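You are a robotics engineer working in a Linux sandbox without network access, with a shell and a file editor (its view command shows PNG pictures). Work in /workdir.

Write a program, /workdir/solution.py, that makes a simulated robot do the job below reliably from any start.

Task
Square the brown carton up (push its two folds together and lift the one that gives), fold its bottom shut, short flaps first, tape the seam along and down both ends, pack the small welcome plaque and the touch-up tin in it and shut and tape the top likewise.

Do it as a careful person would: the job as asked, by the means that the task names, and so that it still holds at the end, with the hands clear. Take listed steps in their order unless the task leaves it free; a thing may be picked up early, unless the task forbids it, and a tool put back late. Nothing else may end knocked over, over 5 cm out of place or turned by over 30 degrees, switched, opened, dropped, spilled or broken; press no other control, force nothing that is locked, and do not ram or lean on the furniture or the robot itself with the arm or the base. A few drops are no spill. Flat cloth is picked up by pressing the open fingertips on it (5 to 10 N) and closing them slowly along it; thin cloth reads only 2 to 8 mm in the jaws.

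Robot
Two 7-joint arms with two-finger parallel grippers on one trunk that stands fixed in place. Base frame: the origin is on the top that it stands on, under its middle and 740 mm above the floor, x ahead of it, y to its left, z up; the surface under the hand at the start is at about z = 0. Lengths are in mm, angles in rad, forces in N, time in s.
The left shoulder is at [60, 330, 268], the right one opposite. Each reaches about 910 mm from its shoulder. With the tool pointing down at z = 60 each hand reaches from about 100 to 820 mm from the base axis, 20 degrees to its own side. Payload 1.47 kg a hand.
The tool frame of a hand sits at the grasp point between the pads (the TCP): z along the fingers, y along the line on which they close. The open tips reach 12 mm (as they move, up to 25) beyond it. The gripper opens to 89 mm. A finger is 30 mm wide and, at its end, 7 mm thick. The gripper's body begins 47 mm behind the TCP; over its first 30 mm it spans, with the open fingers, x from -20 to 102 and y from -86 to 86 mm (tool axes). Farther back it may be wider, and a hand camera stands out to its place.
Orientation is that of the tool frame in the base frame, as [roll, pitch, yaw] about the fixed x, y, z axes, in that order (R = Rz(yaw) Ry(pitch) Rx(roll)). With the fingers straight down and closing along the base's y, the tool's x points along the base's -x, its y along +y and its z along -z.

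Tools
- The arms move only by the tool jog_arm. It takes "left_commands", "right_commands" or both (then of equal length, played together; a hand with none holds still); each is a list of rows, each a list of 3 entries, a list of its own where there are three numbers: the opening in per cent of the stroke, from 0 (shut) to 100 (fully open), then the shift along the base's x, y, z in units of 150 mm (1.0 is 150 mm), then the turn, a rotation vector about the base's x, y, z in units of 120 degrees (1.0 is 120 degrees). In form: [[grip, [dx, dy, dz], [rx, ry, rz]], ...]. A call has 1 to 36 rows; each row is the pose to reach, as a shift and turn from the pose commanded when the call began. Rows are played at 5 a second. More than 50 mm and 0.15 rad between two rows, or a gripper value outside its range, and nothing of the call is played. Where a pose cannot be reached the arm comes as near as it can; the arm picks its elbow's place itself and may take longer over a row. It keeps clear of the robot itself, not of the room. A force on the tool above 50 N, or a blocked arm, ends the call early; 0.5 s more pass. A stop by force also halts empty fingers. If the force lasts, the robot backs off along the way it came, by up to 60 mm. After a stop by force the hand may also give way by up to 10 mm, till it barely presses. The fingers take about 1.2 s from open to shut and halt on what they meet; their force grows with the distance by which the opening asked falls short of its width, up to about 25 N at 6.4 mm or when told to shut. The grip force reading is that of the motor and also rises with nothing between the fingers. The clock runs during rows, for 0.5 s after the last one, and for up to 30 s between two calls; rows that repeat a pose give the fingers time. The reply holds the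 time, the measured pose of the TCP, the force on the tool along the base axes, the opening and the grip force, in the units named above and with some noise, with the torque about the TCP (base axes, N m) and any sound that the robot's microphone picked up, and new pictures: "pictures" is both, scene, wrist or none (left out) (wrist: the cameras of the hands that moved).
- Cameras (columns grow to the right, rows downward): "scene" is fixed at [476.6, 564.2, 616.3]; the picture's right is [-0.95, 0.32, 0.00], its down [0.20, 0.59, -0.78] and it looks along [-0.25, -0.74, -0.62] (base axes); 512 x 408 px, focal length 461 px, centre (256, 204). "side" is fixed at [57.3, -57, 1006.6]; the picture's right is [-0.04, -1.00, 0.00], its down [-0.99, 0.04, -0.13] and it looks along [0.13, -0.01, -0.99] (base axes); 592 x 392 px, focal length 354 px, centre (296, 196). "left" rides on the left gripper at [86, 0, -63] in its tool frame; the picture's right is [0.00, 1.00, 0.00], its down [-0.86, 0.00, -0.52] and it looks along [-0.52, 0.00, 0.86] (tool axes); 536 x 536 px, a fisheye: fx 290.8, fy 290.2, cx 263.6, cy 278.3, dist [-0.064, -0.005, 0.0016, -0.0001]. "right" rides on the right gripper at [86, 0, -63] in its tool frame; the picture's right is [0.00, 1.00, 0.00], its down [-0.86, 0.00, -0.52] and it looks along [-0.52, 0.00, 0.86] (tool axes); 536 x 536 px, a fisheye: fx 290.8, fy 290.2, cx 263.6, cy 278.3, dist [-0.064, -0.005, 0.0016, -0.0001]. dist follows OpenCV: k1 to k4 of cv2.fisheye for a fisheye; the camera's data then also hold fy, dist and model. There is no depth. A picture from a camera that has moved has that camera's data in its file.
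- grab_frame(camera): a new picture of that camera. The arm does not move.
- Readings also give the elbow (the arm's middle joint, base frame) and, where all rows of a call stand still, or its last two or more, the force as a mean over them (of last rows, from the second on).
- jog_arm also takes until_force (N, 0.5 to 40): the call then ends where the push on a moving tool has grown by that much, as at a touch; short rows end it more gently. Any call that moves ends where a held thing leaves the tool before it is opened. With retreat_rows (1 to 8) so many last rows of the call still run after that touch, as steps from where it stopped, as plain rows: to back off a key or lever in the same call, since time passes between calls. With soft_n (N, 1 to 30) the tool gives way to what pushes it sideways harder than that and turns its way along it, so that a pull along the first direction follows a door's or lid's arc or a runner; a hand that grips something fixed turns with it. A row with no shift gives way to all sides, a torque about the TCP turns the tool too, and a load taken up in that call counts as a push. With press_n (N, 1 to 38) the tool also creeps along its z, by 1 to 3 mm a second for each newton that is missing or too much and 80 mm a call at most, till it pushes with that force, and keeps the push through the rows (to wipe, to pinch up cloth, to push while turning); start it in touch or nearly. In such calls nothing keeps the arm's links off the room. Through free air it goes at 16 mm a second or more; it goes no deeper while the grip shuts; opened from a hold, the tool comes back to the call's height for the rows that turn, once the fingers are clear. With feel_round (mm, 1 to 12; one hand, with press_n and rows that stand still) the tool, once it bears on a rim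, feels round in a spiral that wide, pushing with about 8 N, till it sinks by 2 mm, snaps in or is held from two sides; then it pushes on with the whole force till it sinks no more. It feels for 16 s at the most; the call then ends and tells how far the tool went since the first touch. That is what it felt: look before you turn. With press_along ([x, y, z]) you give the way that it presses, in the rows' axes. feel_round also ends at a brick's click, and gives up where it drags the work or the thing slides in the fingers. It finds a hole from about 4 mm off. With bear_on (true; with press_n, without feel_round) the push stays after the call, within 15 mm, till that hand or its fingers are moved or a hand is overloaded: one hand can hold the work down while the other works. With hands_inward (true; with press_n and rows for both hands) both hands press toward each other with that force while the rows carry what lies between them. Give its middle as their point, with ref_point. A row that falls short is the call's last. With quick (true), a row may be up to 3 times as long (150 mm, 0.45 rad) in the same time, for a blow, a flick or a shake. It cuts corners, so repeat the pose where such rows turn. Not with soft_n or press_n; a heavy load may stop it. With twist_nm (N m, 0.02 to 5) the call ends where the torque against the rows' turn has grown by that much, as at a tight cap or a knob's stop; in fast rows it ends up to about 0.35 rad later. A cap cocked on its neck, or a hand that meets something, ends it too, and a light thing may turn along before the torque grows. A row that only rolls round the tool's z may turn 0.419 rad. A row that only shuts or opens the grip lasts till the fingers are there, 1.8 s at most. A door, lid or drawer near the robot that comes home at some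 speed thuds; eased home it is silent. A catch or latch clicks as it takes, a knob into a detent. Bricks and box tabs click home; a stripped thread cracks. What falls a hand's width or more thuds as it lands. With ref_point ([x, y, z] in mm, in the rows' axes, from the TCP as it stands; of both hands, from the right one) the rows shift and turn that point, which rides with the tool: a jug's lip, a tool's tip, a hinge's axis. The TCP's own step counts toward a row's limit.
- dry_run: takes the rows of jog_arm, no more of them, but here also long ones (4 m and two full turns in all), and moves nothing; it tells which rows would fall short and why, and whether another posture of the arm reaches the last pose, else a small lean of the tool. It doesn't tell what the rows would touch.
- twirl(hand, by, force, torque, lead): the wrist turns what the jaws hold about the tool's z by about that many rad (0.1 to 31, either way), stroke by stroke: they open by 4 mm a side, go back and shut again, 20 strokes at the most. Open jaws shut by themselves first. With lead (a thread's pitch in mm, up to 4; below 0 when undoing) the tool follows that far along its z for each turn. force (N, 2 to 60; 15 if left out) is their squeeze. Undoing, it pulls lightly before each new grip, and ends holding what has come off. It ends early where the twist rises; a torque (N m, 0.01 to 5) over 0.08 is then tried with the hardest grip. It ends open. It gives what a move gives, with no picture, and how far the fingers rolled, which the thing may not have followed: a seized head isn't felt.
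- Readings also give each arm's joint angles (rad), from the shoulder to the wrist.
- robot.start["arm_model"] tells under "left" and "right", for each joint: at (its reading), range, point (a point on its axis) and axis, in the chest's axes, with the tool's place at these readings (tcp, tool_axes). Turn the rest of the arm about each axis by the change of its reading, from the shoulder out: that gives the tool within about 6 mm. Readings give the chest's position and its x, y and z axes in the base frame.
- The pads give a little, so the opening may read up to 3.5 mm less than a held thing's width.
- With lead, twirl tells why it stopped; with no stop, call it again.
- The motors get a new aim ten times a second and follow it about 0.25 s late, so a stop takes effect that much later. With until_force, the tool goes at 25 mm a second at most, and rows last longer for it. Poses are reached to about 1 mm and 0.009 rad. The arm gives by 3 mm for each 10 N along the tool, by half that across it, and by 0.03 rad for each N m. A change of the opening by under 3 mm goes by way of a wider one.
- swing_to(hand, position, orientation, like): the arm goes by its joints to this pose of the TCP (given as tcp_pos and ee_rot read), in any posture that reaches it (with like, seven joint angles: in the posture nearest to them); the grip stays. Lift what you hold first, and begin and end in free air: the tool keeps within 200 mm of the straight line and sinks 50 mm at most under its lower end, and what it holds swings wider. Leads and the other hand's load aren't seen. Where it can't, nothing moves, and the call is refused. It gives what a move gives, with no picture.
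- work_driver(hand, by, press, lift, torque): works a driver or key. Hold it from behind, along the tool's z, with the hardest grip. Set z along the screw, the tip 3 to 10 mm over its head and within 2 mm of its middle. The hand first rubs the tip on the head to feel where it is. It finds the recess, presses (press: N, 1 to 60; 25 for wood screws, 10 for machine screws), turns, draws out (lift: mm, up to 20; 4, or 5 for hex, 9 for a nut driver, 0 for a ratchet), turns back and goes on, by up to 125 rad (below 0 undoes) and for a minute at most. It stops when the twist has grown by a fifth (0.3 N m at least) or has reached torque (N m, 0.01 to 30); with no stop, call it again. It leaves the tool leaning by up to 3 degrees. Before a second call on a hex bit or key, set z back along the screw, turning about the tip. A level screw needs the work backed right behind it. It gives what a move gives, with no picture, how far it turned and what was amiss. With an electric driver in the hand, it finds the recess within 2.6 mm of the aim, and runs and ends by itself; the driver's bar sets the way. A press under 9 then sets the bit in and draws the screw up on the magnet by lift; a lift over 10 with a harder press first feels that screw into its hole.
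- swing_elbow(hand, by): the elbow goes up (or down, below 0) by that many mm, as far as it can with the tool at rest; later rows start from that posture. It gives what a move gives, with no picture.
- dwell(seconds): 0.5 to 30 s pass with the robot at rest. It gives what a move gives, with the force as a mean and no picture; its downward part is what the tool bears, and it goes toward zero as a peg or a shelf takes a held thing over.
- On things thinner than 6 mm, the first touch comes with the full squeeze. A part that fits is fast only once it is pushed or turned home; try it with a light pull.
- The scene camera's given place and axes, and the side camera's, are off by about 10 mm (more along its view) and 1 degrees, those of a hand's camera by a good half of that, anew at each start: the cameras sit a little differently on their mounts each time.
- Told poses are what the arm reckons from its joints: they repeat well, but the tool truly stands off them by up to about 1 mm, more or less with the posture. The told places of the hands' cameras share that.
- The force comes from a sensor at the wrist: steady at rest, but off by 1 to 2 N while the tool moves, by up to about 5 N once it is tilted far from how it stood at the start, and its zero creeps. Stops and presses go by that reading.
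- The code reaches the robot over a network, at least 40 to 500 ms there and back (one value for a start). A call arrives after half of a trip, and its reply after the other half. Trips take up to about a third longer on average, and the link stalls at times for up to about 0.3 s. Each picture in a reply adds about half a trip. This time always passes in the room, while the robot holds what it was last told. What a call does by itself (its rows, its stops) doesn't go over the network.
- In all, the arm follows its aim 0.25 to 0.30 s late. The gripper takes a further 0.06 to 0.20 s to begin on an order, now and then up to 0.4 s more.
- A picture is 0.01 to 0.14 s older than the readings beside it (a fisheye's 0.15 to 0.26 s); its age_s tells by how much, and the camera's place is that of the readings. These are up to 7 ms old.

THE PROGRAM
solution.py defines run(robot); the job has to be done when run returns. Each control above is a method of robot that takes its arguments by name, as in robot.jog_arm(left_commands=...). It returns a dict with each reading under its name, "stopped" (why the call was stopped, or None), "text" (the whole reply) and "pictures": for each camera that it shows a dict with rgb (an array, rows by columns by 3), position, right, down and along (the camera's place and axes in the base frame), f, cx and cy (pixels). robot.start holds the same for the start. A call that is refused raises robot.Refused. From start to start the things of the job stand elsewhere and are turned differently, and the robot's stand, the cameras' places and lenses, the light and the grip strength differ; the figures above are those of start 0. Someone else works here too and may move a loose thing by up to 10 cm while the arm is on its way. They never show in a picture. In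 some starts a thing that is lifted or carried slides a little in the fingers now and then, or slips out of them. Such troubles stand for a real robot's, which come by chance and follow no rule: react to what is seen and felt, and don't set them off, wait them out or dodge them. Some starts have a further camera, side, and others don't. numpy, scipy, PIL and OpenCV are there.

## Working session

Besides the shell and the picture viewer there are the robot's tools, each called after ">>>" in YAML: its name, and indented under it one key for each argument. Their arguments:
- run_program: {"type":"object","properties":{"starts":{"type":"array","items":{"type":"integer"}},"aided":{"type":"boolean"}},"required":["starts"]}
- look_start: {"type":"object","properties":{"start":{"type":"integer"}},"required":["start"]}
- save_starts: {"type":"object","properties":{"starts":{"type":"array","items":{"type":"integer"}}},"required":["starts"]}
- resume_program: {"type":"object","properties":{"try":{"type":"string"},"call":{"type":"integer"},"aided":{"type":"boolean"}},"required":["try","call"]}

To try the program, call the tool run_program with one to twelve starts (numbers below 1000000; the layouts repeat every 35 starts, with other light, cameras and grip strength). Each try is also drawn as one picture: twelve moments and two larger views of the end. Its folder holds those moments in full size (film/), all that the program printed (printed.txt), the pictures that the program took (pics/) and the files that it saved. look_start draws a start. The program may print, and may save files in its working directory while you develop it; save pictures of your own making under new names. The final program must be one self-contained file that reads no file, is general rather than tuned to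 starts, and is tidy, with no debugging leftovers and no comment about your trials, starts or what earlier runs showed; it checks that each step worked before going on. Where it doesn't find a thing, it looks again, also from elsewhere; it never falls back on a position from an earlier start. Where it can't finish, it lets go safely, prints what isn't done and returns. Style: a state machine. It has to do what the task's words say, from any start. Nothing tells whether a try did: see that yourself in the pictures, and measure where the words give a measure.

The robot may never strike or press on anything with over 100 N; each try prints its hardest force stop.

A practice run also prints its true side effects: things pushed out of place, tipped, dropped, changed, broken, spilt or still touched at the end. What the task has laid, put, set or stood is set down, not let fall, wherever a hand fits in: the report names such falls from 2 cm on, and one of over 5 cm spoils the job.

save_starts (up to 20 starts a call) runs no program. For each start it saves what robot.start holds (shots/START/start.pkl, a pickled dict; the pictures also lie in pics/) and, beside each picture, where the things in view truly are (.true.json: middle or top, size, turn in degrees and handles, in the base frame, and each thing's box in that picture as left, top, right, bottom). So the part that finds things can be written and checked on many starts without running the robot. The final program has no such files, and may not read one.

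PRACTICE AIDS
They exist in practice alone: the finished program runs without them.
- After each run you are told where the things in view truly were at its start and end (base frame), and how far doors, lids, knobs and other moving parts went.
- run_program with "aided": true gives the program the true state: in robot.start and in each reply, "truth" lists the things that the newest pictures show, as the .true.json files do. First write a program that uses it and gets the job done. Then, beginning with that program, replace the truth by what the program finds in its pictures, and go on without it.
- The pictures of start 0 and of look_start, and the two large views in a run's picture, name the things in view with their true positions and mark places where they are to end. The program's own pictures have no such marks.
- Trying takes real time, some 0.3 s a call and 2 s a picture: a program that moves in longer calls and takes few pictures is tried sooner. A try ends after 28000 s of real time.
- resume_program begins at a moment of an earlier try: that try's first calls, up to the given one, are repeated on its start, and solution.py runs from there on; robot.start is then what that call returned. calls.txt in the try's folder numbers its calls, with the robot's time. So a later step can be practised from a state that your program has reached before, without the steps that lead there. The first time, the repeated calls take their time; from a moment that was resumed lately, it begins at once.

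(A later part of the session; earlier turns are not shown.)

View /tmp/a.png

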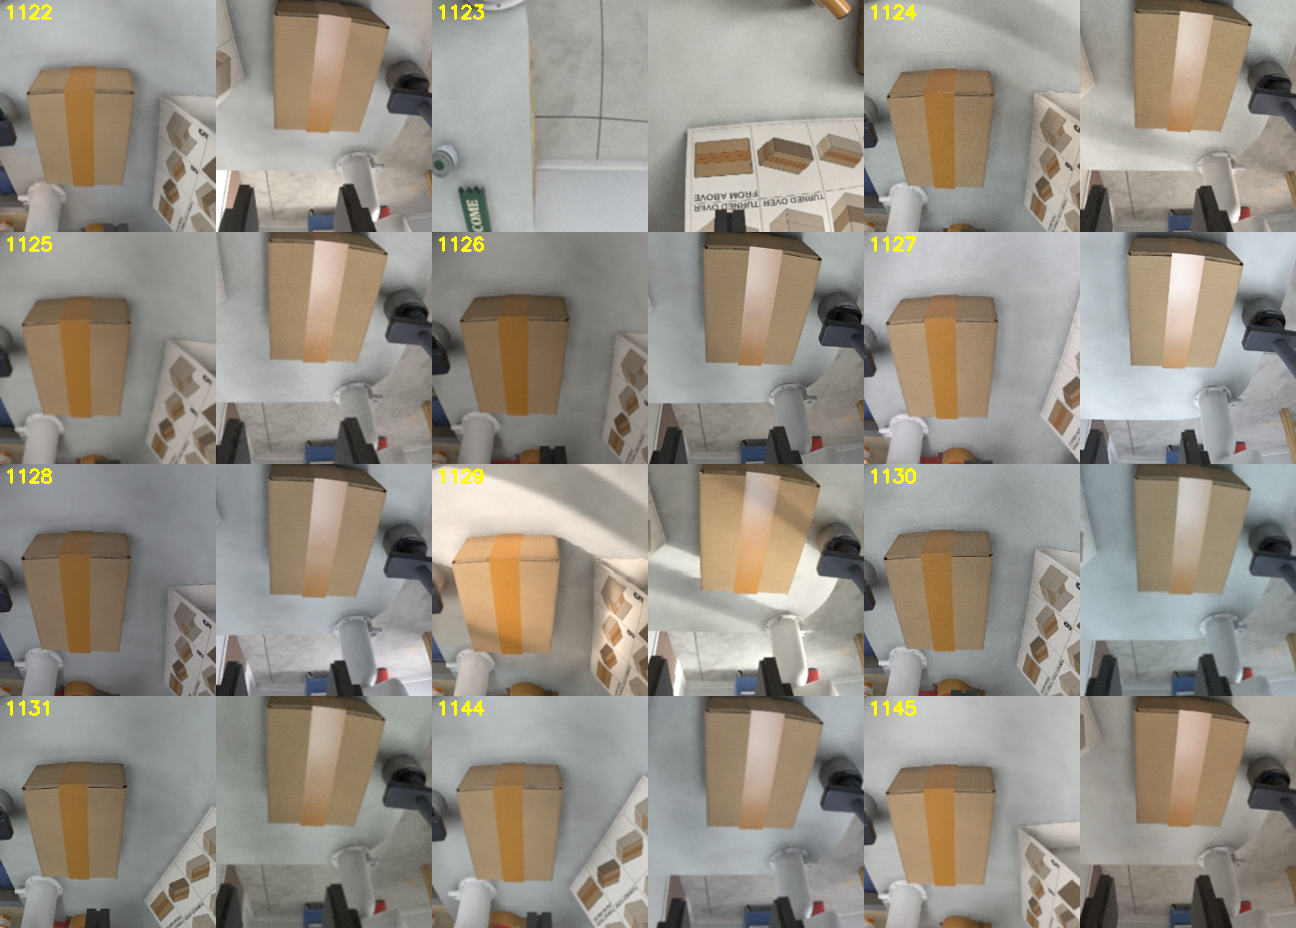

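```bash
cd /workdir && ls runs/081_start1123 && ls runs/081_start1123/pics | tail -40 && tail -40 runs/081_start1123/printed.txt
```

```text
calls.txt
film
film.png
pics
printed.txt
solution.py
524_left.json
524_left.png
525_right.json
525_right.png
529_left.json
529_left.png
530_right.json
530_right.png
535_left.json
535_left.png
536_right.json
536_right.png
540_left.json
540_left.png
541_right.json
541_right.png
545_left.json
545_left.png
546_right.json
546_right.png
550_left.json
550_left.png
551_right.json
551_right.png
556_left.json
556_left.png
557_right.json
557_right.png
561_left.json
561_left.png
562_right.json
562_right.png
566_left.json
566_left.png
567_right.json
567_right.png
572_left.json
572_left.png
573_right.json
573_right.png
clear_bench (bottom): the fingers do not get round the plaque
clear_bench (bottom): the plaque has slipped out of the hand
return_gun (bottom): the tape gun has slipped out of the hand
right_gun (bottom): the tape gun is not to be seen
right_gun (bottom): the tape gun is not to be seen
right_gun (bottom): the tape gun is not to be seen
right_gun (bottom): the tape gun is not to be seen
right_gun (bottom): the tape gun is not to be seen
right_gun (bottom): the tape gun is not to be seen
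right_gun (bottom): the tape gun is not to be seen
right_gun (bottom): the tape gun is not to be seen
Not done: tape the bottom, pack the plaque, pack the tin, fold the top shut, tape the top
```

View /workdir/runs/081_start1123/film.png

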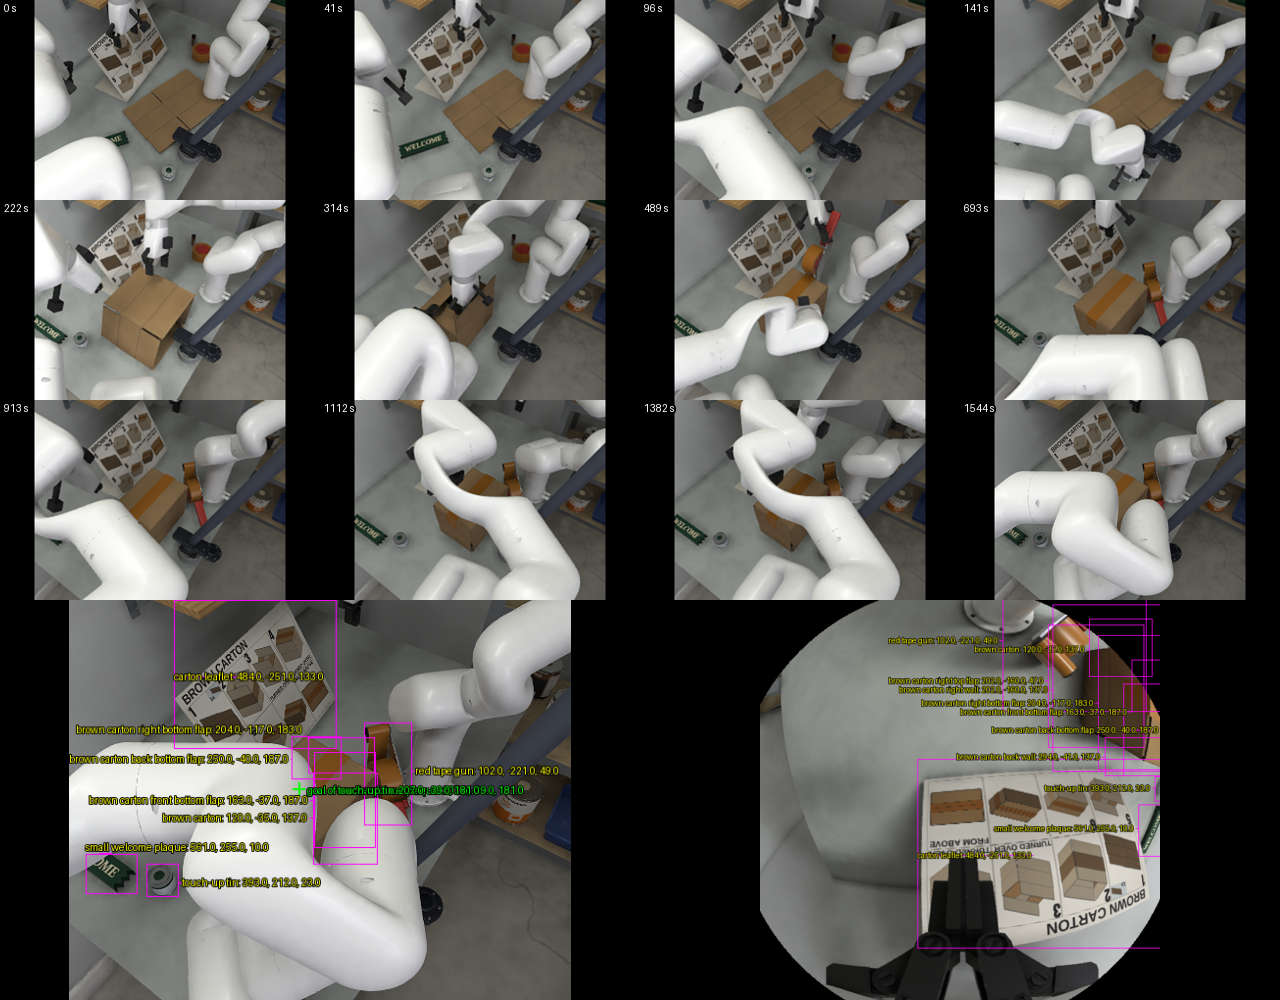

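```bash
cd /workdir && cat src/80_job.py
```

```text
# ---------------------------------------------------------------- the job

# The bench's frame where the robot faces the wall (side 1) and where it has the wall behind it (-1).
BENCH_FRAME = {1: Pose(), -1: Pose.flat(295, 0, 180)}
FEET = [Block((0, 270 * side, 0), (120, 390 * side, 200)) for side in SIDE.values()] + MAST


def off_bench(side):
    """The room beyond the bench's open edges, with a margin."""
    return [Block(*corners, BENCH_FRAME[side]) for corners in (((-1500, -1500, -900), (0, 1500, 1500)),
                                                               ((-1500, 335, -900), (1500, 1500, 1500)))]


def surroundings(side, width=690):
    """What the arms keep out of at this bench: its shelves and walls, the rack that stands `width`
    to the side, and the leaflet's stand."""
    bench = BENCH_FRAME[side]
    fixed = [((455, -900, 375), (900, 10, 620)), ((465, -900, 920), (900, 150, 1200)),
             ((700, -900, 0), (900, 900, 1200)), ((-900, -900, 0), (170, -width, 1200)),
             ((-900, -1200, 0), (900, -830, 1200))]
    stand, end = (Block((0, -480, 0), (200, y, 305), bench @ Pose(x * X, turn(Y, 29.5)))
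                  for x, y in ((348, 75), (440, 165)))
    return {("room", side): [Block(*corners, bench) for corners in fixed] + [stand], ("doubtful", side): [end]}


def viewpoints(hand):
    """Poses from which a hand looks over the table, the most telling first."""
    side, back, ahead = SIDE[hand], axes((sind(10), 0, -cosd(10)), X), axes(-Z, -X)
    return [Pose((260, 150 * side, 400), from_end(hand, 22)), Pose((250, 230 * side, 340), back),
            Pose((330, 200 * side, 330), ahead), Pose((250, 460 * side, 330), back),
            Pose((200, 110 * side, 380), back), Pose((330, 400 * side, 330), ahead)]


# For each side that the robot may face: where things are out of the way and easy to take.
PARKING = {1: {PLAQUE: [(560, 255), (460, 305), (600, 305)], TIN: [(395, 212), (400, 300)],
               GUN: [(60, -565, 8)]},
           -1: {PLAQUE: [(-255, -280), (-285, -280)], TIN: [(-165, -200)], GUN: [(320, 195, 135)]}}
TURNS = {PLAQUE: (0, 180), TIN: range(0, 360, 45)}
GRASPS = {PLAQUE: [from_above(4, yaw, offset, lean) for offset in (0, 35, -35, 60, -60) for lean in (0, 20, -20)
                   for yaw in TURNS[PLAQUE]],
          TIN: [from_above(22, yaw, 0, lean) for lean in (0, 20, -20) for yaw in TURNS[TIN]],
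          GUN: [from_above(12, yaw, 40, lean) for lean in (0, -20, 15) for yaw in (0, 180)]}
GRASPS.update({name: [from_above(78, yaw + 180 * (name == ON_HANDLE), 0, lean)
                      for yaw, lean in ((0, 20), (180, -20), (0, 5), (0, 40), (180, -40))] for name in STANCES})
GRASPS[ON_HUB] = [from_above(6, yaw, 15, lean).shifted(REEL * (-1, 1, 0))
                  for yaw, lean in ((0, -48), (0, -25), (180, 25), (0, 0), (180, 0))]
BENCH_PLACE, TAPING_PLACE = Pose.flat(BENCH, 0), Pose.flat(205, -35, -2)
# The angles of the flaps (left, right, far, near) at each stage.
OPEN, SHORT_HALF, SHORT_IN = (0, 0, 0, 0), (42, 42, 0, 0), (84, 84, 0, 0)
AJAR, SHUT = (86, 86, 42, 42), (90, 90, 90, 90)


def alike(name, *poses):
    """The poses in which a thing lies just as it does in one of these."""
    return [pose @ Pose.flat(0, 0, yaw) for pose in poses for yaw in TURNS.get(name, [0])]


def tipped(angle):
    """Tips a standing gun toward its plate."""
    return Pose().turned(turn(X, angle), -25 * Y)


def distance(name, pose, blocks):
    """How far a thing in this pose stays from the blocks."""
    return min([(block.distance(pose.at(HULL[name][:, :3])) - HULL[name][:, 3]).min() for block in blocks] + [np.inf])


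class Job:
    """The state machine. Each state looks, acts, checks and gives the next state."""

    ATTEMPTS = 8

    def __init__(self, robot):
        self.rig = Rig(robot)
        self.lying = {}         # where the loose things were last seen
        self.held = {}          # for each hand, what it holds and how
        self.occupied = np.zeros(FLOOR_GRID.shape[:2], bool)        # the plaque's share of the carton's floor
        self.side = self.box = self.doubted = self.gun_home = self.taper = None
        self.retry = None       # the state that follows trouble
        self.waiting = None     # the state that waits for a fallen gun
        self.end = "bottom"
        self.to_do = ["square the carton up", "fold the bottom shut", "tape the bottom", "pack the plaque",
                      "pack the tin", "fold the top shut", "tape the top"]
        self.entered = []

    def run(self):
        state = self.survey
        while state:
            if self.attempts(state) >= self.ATTEMPTS:
                return self.give_up()
            log("STATE", state.__name__)  # DEV
            self.entered.append((state, self.end))
            self.retry = state
            try:
                state = state()
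            except (Trouble, self.rig.robot.Refused) as trouble:
                print(f"{state.__name__} ({self.end}): {trouble}")
                log("TROUBLE", trouble)  # DEV
                self.back_off()
                state = self.retry
                if self.side and GUN not in self.lying and state != self.right_gun:
                    self.waiting, state = state, self.right_gun
        print("The carton is packed and taped.")

    def attempts(self, state):
        return self.entered.count((state, self.end))

    def done(self, task):
        self.to_do = [other for other in self.to_do if other != task]

    def back_off(self):
        """Takes both hands off the work."""
        rig = self.rig
        for hand in (RIGHT, LEFT):
            if hand in self.held and not holds(rig, hand):
                self.forget(self.held.pop(hand)[0])
                rig.load[hand] = NO_LOAD
            if hand not in self.held and 1.5 < rig.width(hand) < 10:
                rig.set_grip(hand, 20)
            if self.taping(hand):
                self.taper.back_off()
            if rig.aim[hand].p[2] < 260:
                rig.shift(hand, 15 * Z - 25 * rig.aim[hand].R[:, 2], step=10)
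                rig.shift(hand, min(130, 290 - rig.aim[hand].p[2]) * Z, until_force=15)

    def taping(self, hand):
        return hand in self.held and self.held[hand][1] is GUN_GRASP and self.taper

    def give_up(self):
        for hand, (name, _) in list(self.held.items()):
            try:
                self.put(hand, self.gun_home if name == GUN else self.lying[name])
            except (Trouble, self.rig.robot.Refused) as trouble:
                print(f"The {name} could not be put down: {trouble}")
        print("Not done: " + ", ".join(self.to_do or ["put the tape gun back"]))

    # ------------------------------------------------------------ looking

    def looks(self, least=1):
        """Ever more views, from one viewpoint after another."""
        views = []
        for poses in zip(*map(viewpoints, HANDS)):
            free = {hand: pose for hand, pose in zip(HANDS, poses) if hand not in self.held}
            try:
                views = views + self.rig.look_from(free)
            except NoWay:
                continue
            if len(views) >= least:
                yield views

    def spot(self, name, views):
        """Looks for a loose thing in these views and notes where it lies."""
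        similar = (CARTON, ("room", self.side)) if name in STANCES else (PLAQUE, GUN)
        taken = [block for other in similar if other != name for block in self.rig.blocks.get(other, [])]
        figure = (name in self.lying and recognise(name, self.lying[name], views)) or find(name, views, taken)
        seen(self.rig, name, figure, views)  # DEV
        if figure:
            self.note(name, figure.pose)
        return figure

    def note(self, name, pose):
        self.lying[name] = pose
        self.rig.blocks[name] = [Block(*corners, pose) for corners in OUTLINE[name]]

    def forget(self, *names):
        for name in names:
            self.lying.pop(name, None)
            self.rig.blocks.pop(name, None)

    def locate(self, name):
        if any(self.spot(name, views) for views in self.looks()):
            return self.lying[name]
        self.forget(name)
        raise Trouble(f"the {name} is not to be seen")

    def where(self, name):
        return self.lying.get(name) or self.locate(name)

    def still_there(self, name, *hands):
        figure = recognise(name, self.lying[name], self.rig.look(*hands))
        return figure and self.lying[name].gap(figure.pose)[0] < 8

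    def locate_carton(self, figure_of, shapes):
        """Fits the opened carton in each of these shapes, the likeliest first: where it is expected,
        then farther from there. Gives the shape that it has, and the views."""
        for views in self.looks():
            for offsets in ([(0, 0)], [(x, y) for x in (-70, 0, 70) for y in (-70, 0, 70)]):
                figures = [figure_of(self.box.shifted((x, y, 0)), shape) for shape in shapes for x, y in offsets]
                for figure in figures:
                    fit([figure], views, (30, 18, 10, 6, 4))
                figure = max(figures, key=lambda one: one.match + 0.02 * (one is figures[0]))
                seen(self.rig, "box", figure, views)  # DEV
                if shows(figure, 40):
                    self.box = figure.pose.shifted(self.box.p[2] * Z)
                    self.rig.blocks[CARTON] = [Block(*bounds(figure.build(*figure.values[3:])), figure.pose)]
                    return figure.values[3:], views
        raise Trouble("the carton does not look as it should")

    def locate_box(self, *shapes):
        shape, views = self.locate_carton(box_figure, shapes)
        return shape[1:], views

    def box_to(self, place, *shapes, slack=25):
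        """Finds the standing carton and, if it is too far from the place, slides it there. Gives its flaps.
        A state that has failed before gets less slack."""
        goal, slack = place.shifted(self.box.p[2] * Z), slack if self.attempts(self.retry) < 2 else 15
        for _ in range(3):
            flaps, _ = self.locate_box(*shapes)
            if np.dot(self.box.gap(goal), (1, 120)) < slack:
                return flaps
            slide_carton(self.rig, self.box, goal, LID + 8 + 80 * cosd(flaps.min()))
            self.box = goal
        raise Trouble("the carton does not follow the hands")

    # ------------------------------------------------------------ handling loose things

    def handler(self, name):
        """The hand on whose side of the bench a thing belongs."""
        return LEFT if (self.side > 0) == (name in (PLAQUE, TIN)) else RIGHT

    def hands(self, name):
        return self.handler(name), OTHER[self.handler(name)]

    def take(self, hand, name, grasps):
        """Picks a thing up with the first of these grasps that can be reached."""
        rig = self.rig
        if not grasps:
            raise NoWay(f"the {hand} hand has no grasp for the {name}")
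        rig.set_grip(hand, opening(name, 25))
        for _ in range(3):
            pose = self.where(name)
            self.make_way(hand, pose)
            grasp = grasps[rig.travel(hand, *[descent(pose @ one) for one in grasps], ignore=[name])]
            if not self.spot(name, rig.look(hand)):
                self.locate(name)
            elif pose.gap(self.lying[name])[0] < 12:
                break
        else:
            raise Trouble(f"the {name} is not where it was seen")
        pose = min(alike(name, self.lying[name]), key=lambda one: one.gap(pose)[1])
        grip_thing(rig, hand, name, pose @ grasp)
        self.held[hand] = name, grasp
        if name == GUN:
            self.gun_home = self.gun_home or pose
            self.taper = Taper(rig) if grasp is GUN_GRASP else None
        lift_thing(rig, hand, name, grasp)

    def make_way(self, hand, pose):
        """The other hand withdraws if this one is, or has to work, on its side or close to it."""
        other, aim = OTHER[hand], self.rig.aim
        if any(SIDE[hand] * one.p[1] < -60 or one.gap(aim[other])[0] < 220 for one in (pose, aim[hand])):
            self.rig.assume(other, WITHDRAWN)

    def put(self, hand, *places):
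        name, grasp = self.held[hand]
        grasp = self.taper.grasp if self.taping(hand) else grasp
        self.make_way(hand, places[0])
        self.note(name, put_down(self.rig, hand, name, grasp, alike(name, *places)))
        del self.held[hand]

    def to_take(self, hand, name, pose, grasps):
        """Those of the grasps with which the hand can take the thing in this pose."""
        return (grasp for grasp in grasps if self.rig.reaches(hand, descent(pose @ grasp), [name], NO_LOAD))

    def to_put(self, hand, name, places, grasps):
        """Those of the grasps with which the hand can put the thing at one of these places."""
        return (grasp for grasp in grasps
                if any(self.rig.reaches(hand, visit(place @ grasp), [name], grasp.inverse().balls(HULL[name]))
                       for place in alike(name, *places)))

    def carry(self, name, places):
        """Takes a thing, unless a hand has it, and puts it at one of these places; tells whether there was a way."""
        for hand in self.hands(name) if places else ():
            with contextlib.suppress(NoWay):
                if not self.held:
                    grasps = self.to_put(hand, name, places, self.to_take(hand, name, self.where(name), GRASPS[name]))
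                    self.take(hand, name, list(itertools.islice(grasps, 8)))
                if hand in self.held:
                    self.put(hand, *places)
                    return True
        return False

    def on_bench(self, point):
        return all(void.distance(point) > 0 for void in self.rig.voids)

    def obstacles(self, name):
        return FEET + [block for other, some in self.rig.blocks.items() if other != name for block in some]

    def clear_places(self, name, change=Pose()):
        """Where the thing, changed like this, has room on the bench; roomy places near its last one come first."""
        last, middle = self.lying[name], Pose(TOP[name] * (-1, -1, 0))
        places = [Pose.flat(x, y, last.yaw + yaw) @ middle for x in (210, 280, 350) for y in range(-560, 561, 80)
                  for yaw in range(0, 360, 45) if self.on_bench((x, y, 0))]
        room = {place: distance(name, place @ change, self.obstacles(name)) for place in places}
        places.sort(key=lambda place: np.dot(place.gap(last), (1, 100)) - 4 * min(room[place], 90))
        return [place @ change for place in places if room[place] > 35]

    def stopovers(self, name, places):
        """Some clear places from which a hand can bring the thing to one of these."""
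        grasps = {hand: list(self.to_put(hand, name, places, GRASPS[name][:8])) for hand in self.hands(name)}
        stops = [stop for stop in self.parking(name) + self.clear_places(name)
                 if self.held or stop.gap(self.lying[name])[0] > 60]
        useful = (stop for stop in stops if any(any(self.to_take(hand, name, stop, grasps[hand])) for hand in grasps))
        return list(itertools.islice(useful, 16))

    def drag(self, name):
        """Drags a thing that cannot be taken to where it can."""
        pose, blocks = self.where(name), self.obstacles(name)

        def free(way):
            track = pose.at(TOP[name]) * (1, 1, 0) + np.linspace(0, way, 9)
            gaps = np.min([block.distance(track) for block in blocks], 0)
            return self.on_bench(track[-1]) and gaps.min() >= min(gaps[0], 70)

        ways = [turn(Z, yaw) @ X * length for yaw in range(0, 360, 30) for length in (80, 160, 240)]
        ways = sorted(filter(free, ways),
                      key=lambda way: 0.3 * norm(way) - min(distance(name, pose.shifted(way), blocks), 70))
        need(ways and not self.held, f"the {name} cannot be moved")
        way = next((way for way in ways for hand in HANDS
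                    if any(self.to_take(hand, name, pose.shifted(way), GRASPS[name][:8]))), ways[0])
        for hand in self.hands(name):
            with contextlib.suppress(NoWay):
                self.make_way(hand, pose)
                drag_thing(self.rig, hand, name, pose.at(TOP[name]), way)
                self.forget(name)
                raise Trouble(f"the {name} had to be dragged free")

    def bring(self, name, *places):
        """Gets a thing to one of these places: in one go, by way of another place, or after dragging it free."""
        for _ in range(4):
            if self.carry(name, places):
                return
            doubtful = self.rig.blocks.get(("doubtful", self.side), [])
            if not self.held and distance(name, self.where(name), doubtful) < 120:
                del self.rig.blocks["doubtful", self.side]
            elif not self.carry(name, self.stopovers(name, places)):
                self.drag(name)
        raise NoWay(f"the {name} cannot be brought to its place")

    def parking(self, name):
        return [Pose.flat(*place) for place in PARKING[self.side].get(name, [])]

    def park(self, name):
        others = [block for other in (PLAQUE, TIN) if other != name for block in self.rig.blocks.get(other, [])]
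        places = self.parking(name)
        self.bring(name, *[place for place in places if distance(name, place, others) > 15] or places)

    def fetch(self, hand, name, grasps):
        """Gets a thing into the hand with one of these grasps, by way of its parking place if need be."""
        if hand in self.held and self.held[hand][1] in grasps:
            return
        if not self.held:
            with contextlib.suppress(NoWay):
                return self.take(hand, name, grasps)
        self.park(name)
        self.take(hand, name, grasps)

    def within(self, name):
        """Looks into the open carton; gives the places of its floor that the thing covers, or None."""
        cover = floor_cover(self.rig, self.handler(name), self.box) & ~self.occupied
        log("COVER", name, cover.sum() * CELL ** 2, FLOOR_GRID[cover].mean(0))  # DEV
        return cover if cover.sum() * CELL ** 2 > 0.4 * FOOTPRINT[name] else None

    def pack(self, name, x):
        """Sets a thing into the carton, unless it has already slipped in."""
        self.locate_box(OPEN)
        if name in self.lying or self.within(name) is None:
            hand = self.handler(name)
            self.fetch(hand, name, GRASPS[name][:len(TURNS[name])])
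            if not set_inside(self.rig, hand, name, self.box, self.held[hand][1], x):
                self.park(name)
                raise Trouble(f"the {name} does not get down to the carton's floor")
            del self.held[hand], self.lying[name]
            need(self.within(name) is not None, f"the {name} is not seen in the carton")
        self.done(f"pack the {name}")

    # ------------------------------------------------------------ the states

    def survey(self):
        """Finds the things, and from them how the hands' cameras truly sit."""
        rig = self.rig
        rig.blocks = {**surroundings(1), **surroundings(-1), "unseen": [Block((-900, -900, 0), (900, 900, 60))]}
        rig.set_grips(100, 100)
        for views in self.looks(6):
            for pose in search(Figure(BROWN, flat_parts), views, LOOKS[CARTON][2], [], 1):
                fit([Figure(BROWN, flat_parts, pose)], views, mounts=rig.mounts.values())
            figures = {name: self.spot(name, views) for name in THINGS}
            if all(figures.values()):
                fit(figures.values(), views, mounts=rig.mounts.values())
                self.side = facing(figures[CARTON].pose)
                gun_reach = np.abs(figures[GUN].pose.at(HULL[GUN][:, :3])[:, 1]) + HULL[GUN][:, 3]
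                rig.voids = off_bench(self.side)
                rig.blocks = surroundings(self.side, max(690, gun_reach[1] + 115, gun_reach.max() + 60))
                for name, figure in figures.items():
                    self.note(name, figure.pose)
                    seen(rig, name, figure, views)  # DEV
                return self.clear_bench
        raise Trouble("not to be seen: " + ", ".join(name for name in THINGS if name not in self.lying))

    def clear_bench(self):
        """Moves the loose things out of the room that the carton and the hands need."""
        flat = self.lying[CARTON]
        needed = [Block((-160, -330, 0), (160, 165, 50), pose) for pose in (flat, squaring_place(flat))]
        needed.append(Block((110, -450, 0), (345, 450, 50)))
        for name, blocks in ((PLAQUE, needed), (TIN, needed), (GUN, [Block((235, -400, 0), (345, 0, 50))])):
            if distance(name, self.where(name), blocks) < 0:
                self.park(name)
        return self.centre_carton

    def centre_carton(self):
        """Drags the flat carton to its place, aiming past it by as much as it has fallen short."""
        aim = None
        for _ in range(4):
            flat = self.locate(CARTON)
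            goal = squaring_place(flat)
            way, angle = flat.gap(goal)
            if way < 8 and angle < 0.055:
                return self.square_carton
            aim = aim @ flat.inverse() @ goal if aim and way < 20 and angle < 0.2 else goal
            try:
                drag_flat(self.rig, flat, aim, self.check_flat)
                self.note(CARTON, goal)
            except NoWay:
                tow_flat(self.rig, flat, goal)
        raise Trouble("the flat carton does not follow the hands")

    def check_flat(self):
        """Makes sure from close by that the flat carton still lies there; if it did after all, not again."""
        flat = self.lying[CARTON]
        if not self.doubted or self.doubted.gap(flat)[0] > 4:
            self.doubted = flat
            need(self.still_there(CARTON, *HANDS), "the carton has been moved")

    def square_carton(self):
        flat, self.retry = self.lying[CARTON], self.centre_carton
        square_up(self.rig, flat, (1.5, 0, -1.5)[self.attempts(self.square_carton) % 3], self.check_flat)
        self.box = Pose.flat(*flat.p[:2], wrap(flat.yaw, 180), 89)
        self.rig.blocks[CARTON] = [Block((-137, -160, -89), (137, 160, 89), self.box)]
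        return self.stand_bottom_up

    def stand_bottom_up(self):
        (angle,), _ = self.locate_carton(lambda tube, shape: Figure(BROWN, tube_parts, tube, shape, [10]), [[90]])
        need(abs(angle - 90) < 35, "the carton has not stayed open")
        stand_carton(self.rig, self.box, self.side)
        self.done("square the carton up")
        self.expect_box(BENCH_PLACE.shifted(ON_FLAPS * Z))
        return self.fold_short

    def expect_box(self, box):
        self.box, self.rig.blocks[CARTON] = box, carton_block(box)

    def fold_short(self):
        self.box_to(BENCH_PLACE, OPEN, SHORT_HALF, SHORT_IN)
        fold_short_flaps(self.rig, self.box, 150 if self.end == "bottom" else 138)
        return self.fold_long

    def fold_long(self):
        flaps = self.box_to(BENCH_PLACE, SHORT_IN, (0, 84, 0, 0), (84, 0, 0, 0), AJAR, slack=35)
        if flaps[:2].min() < 30:
            return self.fold_short
        if flaps[2:].min() < 25:
            fold_long_flaps(self.rig, self.box, flaps[2])
        return self.tack

    def tack(self):
        if self.held:
            self.park(GUN)
        if self.box_to(TAPING_PLACE, AJAR, SHUT, slack=15)[2:].min() < 15:
            return self.fold_long
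        self.done(f"fold the {self.end} shut")
        self.fetch(RIGHT, GUN, [GUN_GRASP])
        self.taper.tack(self.box)
        return self.tape

    def tape(self):
        self.retry = self.tape_again
        _, views = self.locate_box(SHUT, AJAR)
        log("tack share", tape_share(self.box, views, range(-60, -25, 8), [LID]))  # DEV
        if tape_share(self.box, views, range(-60, -25, 8), [LID]) < 0.4:
            return self.tack
        self.fetch(RIGHT, GUN, [GUN_GRASP])
        self.taper.strip(self.box)
        return self.return_gun

    def tape_again(self):
        if self.held:
            self.park(GUN)
        self.box_to(TAPING_PLACE, SHUT, AJAR, slack=15)
        return self.tape

    def right_gun(self):
        """Gets a fallen gun onto its plate again: from its hub it is stood up, and from standing it is laid down."""
        names = [name for name, _ in self.held.values()] or (
            name for views in self.looks(6) for name in (GUN, *STANCES) if self.spot(name, views))
        name = next(iter(names), None)
        need(name, "the tape gun is not to be seen")
        self.forget(*STANCES.keys() - {name})
        if name == GUN:
            return self.waiting
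        if name == ON_HUB:
            places = self.clear_places(name, STANCES[ON_NOSE] @ STANCES[ON_HUB].inverse())
        else:
            places = [place @ tipped(-45) for place in self.clear_places(name, tipped(90).shifted(70 * Y))]
        self.bring(name, *places[:40])
        return self.right_gun

    def return_gun(self):
        if self.end == "bottom" and self.side > 0:
            self.park(GUN)
        else:
            self.bring(GUN, self.gun_home)
            self.gun_home = None
        return self.inspect_tape

    def inspect_tape(self):
        _, views = self.locate_box(SHUT)
        shares = [tape_share(self.box, views, range(-115, 116, 10), [LID])]
        shares += [tape_share(self.box, views, [y], LID - np.arange(10, 41, 6)) for y in (124, -124)]
        log("tape shares", shares)  # DEV
        if shares[0] < 0.85 or min(shares) < 0.6:
            return self.tape_again
        self.done(f"tape the {self.end}")
        return self.turn_upright if self.end == "bottom" else None

    def turn_upright(self):
        self.box_to(BENCH_PLACE, SHUT, slack=15)
        flip_carton(self.rig, self.box)
        self.expect_box(BENCH_PLACE.shifted(LID * Z))
        self.end = "top"
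        return self.pack_plaque

    def pack_plaque(self):
        self.pack(PLAQUE, 0)
        return self.make_room

    def make_room(self):
        cover = self.within(PLAQUE)
        if cover is None:
            return self.pack_plaque
        x = FLOOR_GRID[cover][:, 0].mean()
        if abs(x) < 42:
            push_plaque_aside(self.rig, self.handler(PLAQUE), self.box @ Pose.flat(0, 0, 180 * (x > 5)))
            return self.make_room
        self.occupied = ndimage.binary_dilation(cover, iterations=3)
        return self.pack_tin

    def pack_tin(self):
        self.pack(TIN, -5 * np.sign(FLOOR_GRID[self.occupied][:, 0].mean()))
        return self.fold_short


def run(robot):
    Job(robot).run()
```

```bash
cd /workdir && cat src/64_tape.py
```

```text
# ---------------------------------------------------------------- taping

GUN_GRASP = Pose((36, 0, 31), axes((sind(48), 0, -cosd(48)), (1, 0, 1)))
LEG = 52                        # how far the tape goes down each end


class Taper:
    """Runs the gun in the right hand over a carton that the left hand holds.

    A spot is (y, z, facing, pitch, push): where the roller touches, which way the card faces there
    (0: the left end, 90: up, 180: the right end), how steeply the gun stands and how hard it
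    presses. A push below zero is a gap of so many mm."""

    WAITING = (-130, LID, 90, 60, -95)

    def __init__(self, rig):
        """Begins when the fingers have shut on the gun, while it still lies on the table."""
        self.rig, self.grasp = rig, GUN_GRASP
        self.felt = np.zeros(3)         # where the faces are felt, against where they were thought
        self.box = self.spot = self.zero = None
        self.hub = HeldFigure(RED, hub_parts, GUN_GRASP)
        self.bias = GUN_GRASP @ self.sighted_grasp().inverse()

    def sighted_grasp(self):
        view, = self.rig.look(RIGHT)
        view.balls, self.hub.tool = view.balls[:0], self.rig.pose(RIGHT)
        for values in self.hub.values + np.outer((0, 50), np.append(GUN_GRASP.R[0, ::2], 0)):
            self.hub.values = values
            for match in (0.95, 0.95, 0.95, 0.8):
                fit([self.hub], [view], (24, 14, 8, 5, 3, 3, 2))
                seen(self.rig, "hub", self.hub, [view])  # DEV
                if shows(self.hub, match=match):
                    return self.hub.pose.inverse() @ self.hub.tool
        raise Trouble("the gun is not seen in the hand")

    def has_slid(self):
        """Looks whether the gun has slid in the fingers, and allows for it."""
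        grasp = self.bias @ self.sighted_grasp()
        log("SLID", (self.grasp @ grasp.inverse()).at(ROLLER) - ROLLER, grasp.gap(GUN_GRASP))  # DEV
        if norm((self.grasp @ grasp.inverse()).at(ROLLER) - ROLLER) < 3:
            return False
        self.grasp, self.rig.load[RIGHT] = grasp, grasp.inverse().balls(HULL[GUN])
        need(np.all(np.array(grasp.gap(GUN_GRASP)) < (15, 0.25)), "the gun has slid far in the fingers")
        return True

    def approach(self, spots):
        """Brings the roller to the first of these spots."""
        for _ in range(3):
            self.rig.travel(RIGHT, [self.pose(spot) for spot in spots], ignore=[CARTON])
            if not self.has_slid():
                return

    def leave(self, spots):
        self.spot = None
        self.rig.move(RIGHT, *map(self.pose, spots), step=15)
        self.rig.shift(LEFT, 90 * Z, step=10)

    def back_off(self):
        """Takes the gun off the carton and back over its middle, however it now sits in the fingers."""
        if self.spot:
            self.rig.shift(RIGHT, 15 * Z + 25 * self.box.R @ self.normal(self.spot), step=10)
        with contextlib.suppress(Trouble):
            self.has_slid()
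        if self.spot:
            y, _, facing, pitch, _ = self.spot
            self.leave([(y + 35 * cosd(facing), LID, 90, np.clip(pitch, 56, 80), -25), self.WAITING])

    @staticmethod
    def normal(spot):
        return Y * cosd(spot[2]) + Z * sind(spot[2])

    def pose(self, spot):
        """What the hand must aim at, given how wrist and pads yield under the push."""
        (y, z, _, pitch, push), normal = spot, self.normal(spot)
        centre = vec(0, y, z) + self.felt + (ROLLER_RADIUS + max(0, -push)) * normal
        tool = placed(axes(X, Y * cosd(pitch) - Z * sind(pitch)), ROLLER, centre) @ self.grasp
        force = max(0, push) * normal
        sag = Rotation.from_rotvec(-0.05 * np.cross(centre - tool.p, force) / 1000).as_matrix()
        return self.box @ Pose(tool.p - 0.2 * force, sag @ tool.R)

    def settle(self):
        """Corrects the place of the face until the roller presses as it should."""
        normal, push = self.normal(self.spot), self.spot[4]
        outward = self.box.R @ normal
        lever = norm(np.cross(self.pose(self.spot).R @ self.grasp.inverse().at(ROLLER), outward))
        give = 0.25 + 0.05 * lever ** 2 / 1000
        for _ in range(9):
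            check_hold(self.rig, RIGHT, GUN)
            excess = (self.rig.force(RIGHT) - self.zero) @ outward - push
            if -0.17 < excess / push < 0.33:
                return
            self.felt += np.clip(excess * give, -5, 5) * normal
            need(abs(self.felt @ normal) < 20, "the roller does not meet the carton")
            self.rig.move(RIGHT, self.pose(self.spot), step=2)
        raise Trouble("the carton gives way under the roller")

    def set_down(self, spot):
        self.spot = spot
        self.has_slid()
        self.zero = self.rig.force(RIGHT)
        self.felt += 4 * self.normal(spot)
        self.rig.move(RIGHT, self.pose(spot), step=4)
        self.settle()

    def roll(self, *spots):
        way = []
        for start, end in zip((self.spot,) + spots, spots):
            count = int(norm(np.subtract(end, start) * (1, 1, 0.4, 2, 1.5)) / 6) + 2
            way += list(np.linspace(start, end, count)[1:])
        need(self.rig.play({RIGHT: [self.pose(spot) for spot in way]}), "the gun was stopped")
        self.spot = spots[-1]

    def hold(self, pose, force, spots):
        """The left hand presses on the carton, and the gun comes to the first of the spots."""
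        if self.rig.aim[RIGHT].p[1] > 0:
            self.rig.travel(RIGHT, [self.pose(self.WAITING)])
        self.rig.travel(LEFT, [pose.shifted(90 * Z), pose], ignore=[CARTON])
        zero = self.rig.force(LEFT)
        self.rig.move(LEFT, pose.shifted(-2 * Z), until_force=force + 5)
        need(self.rig.bear(LEFT, -Z, force, zero) and abs(self.rig.pose(LEFT).p[2] - pose.p[2]) < 5,
             "the flaps do not lie level under the hand")
        self.approach(spots)

    def tack(self, box):
        """Holds both long flaps down and joins them with a short length of tape."""
        rig, self.box = self.rig, box
        first, last = (-15, LID, 90, 52, 9), (-70, LID, 90, 52, 9)
        approach, retreat = [first[:4] + (-85,), first[:4] + (-14,)], [last[:4] + (-20,), self.WAITING]
        rig.set_grip(LEFT, 100)
        self.hold(self.box @ placed(turn(Z, -14) @ from_end(LEFT, 40, -1), (-15, 0, 12), (0, 88, LID)), 18,
                  approach + retreat)
        rig.move(RIGHT, self.pose(approach[1]), step=20)
        rig.sounds.clear()
        self.set_down(first)
        self.roll(last)
        self.settle()
        self.leave(retreat)
        need("rip" in rig.sounds, "no tape came off the gun")

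    def strip(self, box):
        """One length of tape up the left end, along the seam and down the right end."""
        rig, self.box, foot = self.rig, box, LID - LEG
        approach = [(-40, LID, 90, 64, -50), (60, LID, 90, 75, -30), (150, LID, 90, 80, -20),
                    (124, 25, 0, 99, -22), (124, foot, 0, 99, -14)]
        stretches = [
            [(124, 47, 0, 99, 6.5), (124, 47, 42, 97, 6), (119, LID, 42, 96, 6), (119, LID, 90, 93, 6),
             (104, LID, 90, 89, 8)],
            [(50, LID, 90, 76, 10)],
            [(-30, LID, 90, 62, 10)],
            [(-100, LID, 90, 52, 9)],
            [(-117, LID, 90, 50, 7), (-121, LID, 100, 49, -4), (-124, 50, 150, 45, -5), (-124, 42, 180, 42, -5),
             (-124, 42, 180, 42, 6.5)],
            [(-124, 15, 180, 42, 6.5)]]
        retreat = [(-124, foot, 180, 54, -25), (-124, foot, 180, 56, -60), (-124, LID + 30, 180, 70, -75)]
        rig.blocks[CARTON] = carton_block(self.box, 60)
        rig.set_grip(LEFT, 0)
        self.hold(self.box @ placed(turn(Z, 44) @ from_end(LEFT, 47), (15, 0, 24.2), (-66, 35, LID)), 28,
                  approach + [spots[-1] for spots in stretches] + retreat)
        rig.move(RIGHT, *map(self.pose, approach[1:]), step=15)
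        self.set_down((124, foot, 0, 99, 6.5))
        self.roll((124, 15, 0, 99, 6.5))
        self.settle()
        rig.sounds.clear()
        for spots in stretches:
            self.roll(*spots)
            self.settle()
        whole = "rip" in rig.sounds and "snap" not in rig.sounds
        self.roll((-124, foot, 180, 42, 6.5), (-124, foot, 180, 54, 4))       # tipped, the blade cuts
        self.leave(retreat)
        need(whole, "the tape parted early")
```

```bash
cd /workdir && cat src/45_figures.py src/58_things.py
```

```text
# ---------------------------------------------------------------- how the things look
# Each colour is scaled so that the thing stands out from the table by about 1.

THINGS = CARTON, GUN, PLAQUE, TIN = "carton", "tape gun", "plaque", "tin"
BROWN, RED, GREEN, DARK_GREEN = vec(2, 0, -2), vec(1.1, -1.6, 0.5), vec(-2.2, 3, -1.1), vec(-1.5, 2, -1)
ORANGE, GREY = vec(1, 1.5, -2.5), vec(1, 1, 1) / 3
REEL, ROLLER = vec(129.5, 26.3, 29), vec(235, -32, 29)      # their middles in the gun's frame
ROLLER_RADIUS = 12.5
# The other ways in which a fallen gun can rest: its pose over the spot under its reel.
ON_NOSE, ON_HANDLE, ON_ROLLER, ON_HUB = (f"tape gun on its {part}" for part in ("nose", "handle", "roller", "hub"))
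STANCES = {name: placed(turn(Y, pitch) @ turn(X, roll), REEL, height * Z) for name, pitch, roll, height
           in ((ON_NOSE, 48, -90, 54), (ON_HANDLE, -20, -90, 54), (ON_ROLLER, 186, -90, 60), (ON_HUB, 0, 180, 25))}


def flat_parts():
    """The flat carton about the middle of the wall it lies on; the fold at y = -290 gives."""
    return [np.vstack([cuboid((-135, 117, 0), (135, 117, 7)), cuboid((-137, -288, 4.5), (137, -288, 12))])]


def plaque_parts():
    return [cuboid((-93, -25, 3), (93, 25, 19))]


def tin_parts():
    """The dab of paint on the lid."""
    return [disc(0, 0, 46, 9.2)]


def hub_parts():
    return [disc(*REEL[:2], 52.7, 36.6)]


def gun_parts():
    """The handle and the reel's hub."""
    return [cuboid((-58, -9.5, 14), (65, 9, 42))] + hub_parts()


def fallen_parts(name):
    """The gun's handle, its reel and the tape from there round the roller, as far as its plate lets them show."""
    reel = np.vstack([disc(*REEL[:2], z, 53) for z in (5, 52)])
    tape = np.vstack([[(169, 61, z), *disc(*ROLLER[:2], z, ROLLER_RADIUS)[::3]] for z in (5, 52)])
    parts = [gun_parts()[0], reel, tape]
    if name == ON_HUB:
        parts = [cuboid((-58, -9.5, 19), (33, 9, 47)), reel[reel[:, 1] > 42]]
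    return [STANCES[name].at(part) for part in parts]


def tube_parts(angle):
    """The opened carton lying on its side, its end walls risen by this angle."""
    wall = cuboid((-135, -121, 0), (135, 121, 0))
    return [np.vstack([wall + (0, 85 * cosd(angle), 2), wall + (0, -85 * cosd(angle), 6 + 170 * sind(angle))])]


def box_figure(box, flaps):
    """The standing carton, which may be a little skew, with its upper flaps (left, right, far, near)
    folded by about these angles."""
    def parts(skew, *angles):
        built = [cuboid((-88.5, -123.5, 1), (88.5, 123.5, box.p[2] + 49))]
        for angle, hinge, half in zip(angles, ((0, 122, 46.5), (0, -122, 46.5), (87, 0, 50.5), (-87, 0, 50.5)),
                                      (83, 83, 119, 119)):
            outward = unit(hinge * vec(1, 1, 0))
            along, normal = flap_axes(outward, angle)
            built.append(hinge + box.p[2] * Z + cuboid((0, -half, -1.5), (86, half, 1.5))
                         @ np.array([along, np.cross(Z, outward), normal]))
        return [part + np.outer(part[:, 0], sind(skew) * Y) for part in built]

    return Figure(BROWN, parts, box, (0, *flaps), (2, 4, 4, 4, 4))


LOOKS = {CARTON: (BROWN, flat_parts, range(-90, 90, 5)), GUN: (RED, gun_parts, range(0, 360, 8)),
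         PLAQUE: (DARK_GREEN, plaque_parts, range(0, 180, 8)), TIN: (GREEN, tin_parts, [0]),
         **{name: (BROWN / 2, functools.partial(fallen_parts, name), range(0, 360, 10)) for name in STANCES}}


def shows(figure, least=12, match=0.65):
    return figure.seen >= least and figure.match > match


def recognise(name, pose, views):
    """The thing's figure fitted near this pose, or None."""
    figure = Figure(*LOOKS[name][:2], pose)
    fit([figure], views)
    return figure if shows(figure, 8 if name == TIN else 25, 0.57 if name in STANCES else 0.65) else None


def find(name, views, taken):
    """The thing's figure wherever it lies on the table outside the blocks, or None."""
    colour, parts, yaws = LOOKS[name]
    for pose in search(Figure(GREEN if name == PLAQUE else colour, parts), views, yaws, taken):
        figure = recognise(name, pose, views)
        if figure and name == CARTON:
            turned = figure.pose @ Pose.flat(0, -170, 180)
            if slot_depth(turned, views) > slot_depth(figure.pose, views):
                figure = recognise(name, turned, views)
        if figure:
            return figure
    return None


def excess(colour, points, beside, views):
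    """For each point, how much more of the colour it has than the places beside it; nan if unseen."""
    total = count = 0
    for view in views:
        trio = points + np.multiply.outer((0, 1, -1), beside)[:, None]
        seen, (here, *others) = view.sees(trio).all(0), view.tint(colour, view.pixels(trio))
        total, count = total + seen * (here - np.mean(others, 0)), count + seen
    return np.where(count, total / np.maximum(count, 1), np.nan)


def slot_depth(flat, views):
    """How dark the slots between the upper flaps are where this pose has them."""
    slots = vec(-120, -100, -80, -60, 60, 80, 100, 120)[:, None] * X
    return max(np.nansum(excess(-GREY, flat.at(slots + (0, y, 12)), 12 * flat.R[:, 1], views))
               for y in range(-55, -44, 2))


def tape_share(box, views, ys, zs):
    """The share of these places round the carton's seam that is seen to bear tape."""
    places = box.at([(x, y, z) for x in (-9, 9) for y in ys for z in zs])
    tint = excess(ORANGE, places, 48 * box.R[:, 0], views)
    return (tint > 0.3).sum() / max(np.isfinite(tint).sum(), 1)


# ---------------------------------------------------------------- picking and placing
# A loose thing's frame: origin on the table under its middle (the gun: its handle), x along it.

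WIDTH = {PLAQUE: 52, TIN: 51, GUN: 23, ON_HUB: 23, ON_NOSE: 51, ON_HANDLE: 51, ON_ROLLER: 51}
OUTLINE = {PLAQUE: [((-100, -26, 0), (100, 26, 19))], TIN: [((-26, -26, 0), (26, 26, 46))],
           GUN: [((-65, -13, 0), (75, 13, 46)), ((73, -29, 0), (185, 83, 60)), ((185, -48, 0), (250, 30, 58))],
           CARTON: [((-137, -290, 0), (137, 120, 14))]}
HULL = {PLAQUE: np.array([(x, 0, 10, 28) for x in (-80, -40, 40, 80)], float),
        TIN: np.array([(0, 0, 23, 33)], float),
        GUN: np.array([(-45, 0, 29, 18), (-10, 0, 29, 18), (55, 0, 29, 18), (195, -15, 29, 32), (232, -28, 29, 30)]
                      + [(129 + 31 * cosd(a), 27 + 31 * sind(a), 29, 34) for a in range(0, 360, 60)])}
OUTLINE.update({name: [bounds([stance.at(cuboid(*corners))]) for corners in OUTLINE[GUN]]
                for name, stance in STANCES.items()})
HULL.update({name: stance.balls(HULL[GUN]) for name, stance in STANCES.items()})
# The top of each thing, over its centre of mass.
TOP = {PLAQUE: 19 * Z, TIN: 46 * Z, GUN: REEL + 24 * Z}
TOP.update({name: 2 * stance.at(REEL) for name, stance in STANCES.items()})
HOVER = 100 * Z


def from_above(height, yaw=0, offset=0, lean=0):
    """A grasp with the fingertips at this height."""
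    R = turn(Z, yaw) @ turn(Y, lean) @ axes(-Z, X)
    return placed(R, (0, 0, 22), (offset, 0, height + 15 * abs(sind(lean))))


def descent(target):
    """The way to a grasp: from above or, if the fingers do not close level, straight on."""
    return [target.shifted(HOVER) if abs(target.R[2, 1]) < 0.2 else target @ Pose(-HOVER), target]


def visit(target):
    """The way down with a thing and off again without it."""
    return [target.shifted(HOVER), *descent(target)[::-1]]


def opening(name, spare):
    return (WIDTH[name] + spare) / 0.888


def holds(rig, hand):
    return rig.grip[hand] == 0 and rig.width(hand) > 10


def check_hold(rig, hand, name):
    need(holds(rig, hand), f"the {name} has slipped out of the hand")


def grip_thing(rig, hand, name, target):
    """From above the thing, goes down and grips it."""
    start, _ = descent(target)
    down = rig.move(hand, start, start.toward(target, 0.35)) and rig.move(hand, target, until_force=9)
    if down:
        rig.set_grip(hand, 0)
        if abs(rig.width(hand) - WIDTH[name]) < 6:
            return
        rig.set_grip(hand, 100)
    rig.shift(hand, start.p - target.p, step=15)
    raise Trouble(f"the fingers do not get round the {name}")


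def lift_thing(rig, hand, name, grasp):
    rig.blocks.pop(name, None)
    rig.load[hand] = grasp.inverse().balls(HULL[name])
    rig.shift(hand, HOVER, step=15)
    check_hold(rig, hand, name)


def lower(rig, hand, target, start):
    """Lowers the held thing until it is borne; gives how far above the target that was.
    One that hangs askew in the fingers touches early, and is pressed level."""
    rig.move(hand, target.shifted(start * Z), step=20)
    for force in (4, 9):
        rig.move(hand, target.shifted(-4 * Z), step=4, until_force=force)
        early = rig.pose(hand).p[2] - target.p[2]
        if early < 7:
            break
    return early


def let_go(rig, hand, name, spare=20):
    rig.set_grip(hand, opening(name, spare))
    rig.load[hand] = NO_LOAD


def put_down(rig, hand, name, grasp, goals):
    """Sets the held thing on the table at the first goal that can be reached; gives that goal."""
    goal = goals[rig.travel(hand, *[visit(goal @ grasp) for goal in goals])]
    check_hold(rig, hand, name)
    lower(rig, hand, goal @ grasp, 70)
    check_hold(rig, hand, name)
    let_go(rig, hand, name)
    rig.move(hand, descent(rig.aim[hand])[0], step=20)
    return goal


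def drag_thing(rig, hand, name, top, by):
    """Slides a thing under the shut fingertips, which press on this point of its top."""
    courses = [[on_tips(from_above(0, yaw, 0, lean).R, top + way) for way in (HOVER, 0, by, by + HOVER)]
               for lean in (0, 25) for yaw in range(0, 360, 45)]
    rig.set_grip(hand, 0)
    touch = courses[rig.travel(hand, *courses, ignore=[name])][1]
    zero = rig.force(hand)
    rig.move(hand, touch.shifted(-8 * Z), until_force=4)
    if rig.bear(hand, -Z, 12, zero):
        rig.shift(hand, by, step=5, until_force=20)
    rig.shift(hand, HOVER, step=20)
```

```bash
cd /workdir && python3 - <<'E'
import cv2,glob,numpy as np
fs=sorted(glob.glob('runs/081_start1123/pics/*.png'))[-12:]
ims=[]
for f in fs:
    im=cv2.resize(cv2.imread(f),(400,400)); cv2.putText(im,f.split('/')[-1],(4,18),0,.6,(0,255,255),2); ims.append(im)
cv2.imwrite('/tmp/b.png',np.vstack([np.hstack(ims[k:k+4]) for k in range(0,12,4)]))
E
ls dev; sed -n '300,335p' runs/081_start1123/calls.txt | cut -c1-200
```

```text
a.sh
b.sh
begin.py
cam.py
dbg.py
e1.py
e2.py
e3.py
e4.py
e5.py
e6.py
e7.py
ends.py
fam.py
final.sh
floors.py
full.py
g.py
guns.py
inj.py
kin.py
l.py
l.sh
lib0.py
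lv.py
mj.py
mj2.py
mkfall.py
mock.py
mont.py
np.py
off.py
p1.py
peek.py
room.py
s.py
seen.pkl
slips.py
srch.py
steps.py
sub.py
summ.py
sweep.py
t_drop.py
t_fall.py
t_fall2.py
t_move.py
t_right.py
t_right2.py
t_slid.py
t_way.py
truth.pkl
v.py
w.py
x_drop.py
x_inject.py
x_pack.py
x_right.py
x_slid.py
300 623.6 s dwell
301 623.7 s grab_frame
302 623.8 s grab_frame
303 655.6 s swing_to
304 657.5 s swing_to
305 658.6 s dwell
306 658.6 s grab_frame
307 658.7 s grab_frame
308 661.1 s swing_to
309 663.4 s swing_to
310 664.5 s dwell
311 664.5 s grab_frame
312 664.6 s grab_frame
313 668.9 s swing_to
314 673.2 s swing_to
315 674.3 s dwell
316 674.3 s grab_frame
317 674.4 s grab_frame
318 693.1 s swing_to
319 696.2 s swing_to
320 697.2 s dwell
321 697.3 s grab_frame
322 697.4 s grab_frame
323 719.2 s swing_to
324 721.2 s swing_to
325 722.2 s dwell
326 722.3 s grab_frame
327 722.4 s grab_frame
328 748.4 s swing_to
329 751.7 s swing_to
330 752.9 s dwell
331 752.9 s grab_frame
332 753.0 s grab_frame
333 783.1 s swing_to
334 785.0 s swing_to
335 786.0 s dwell
```

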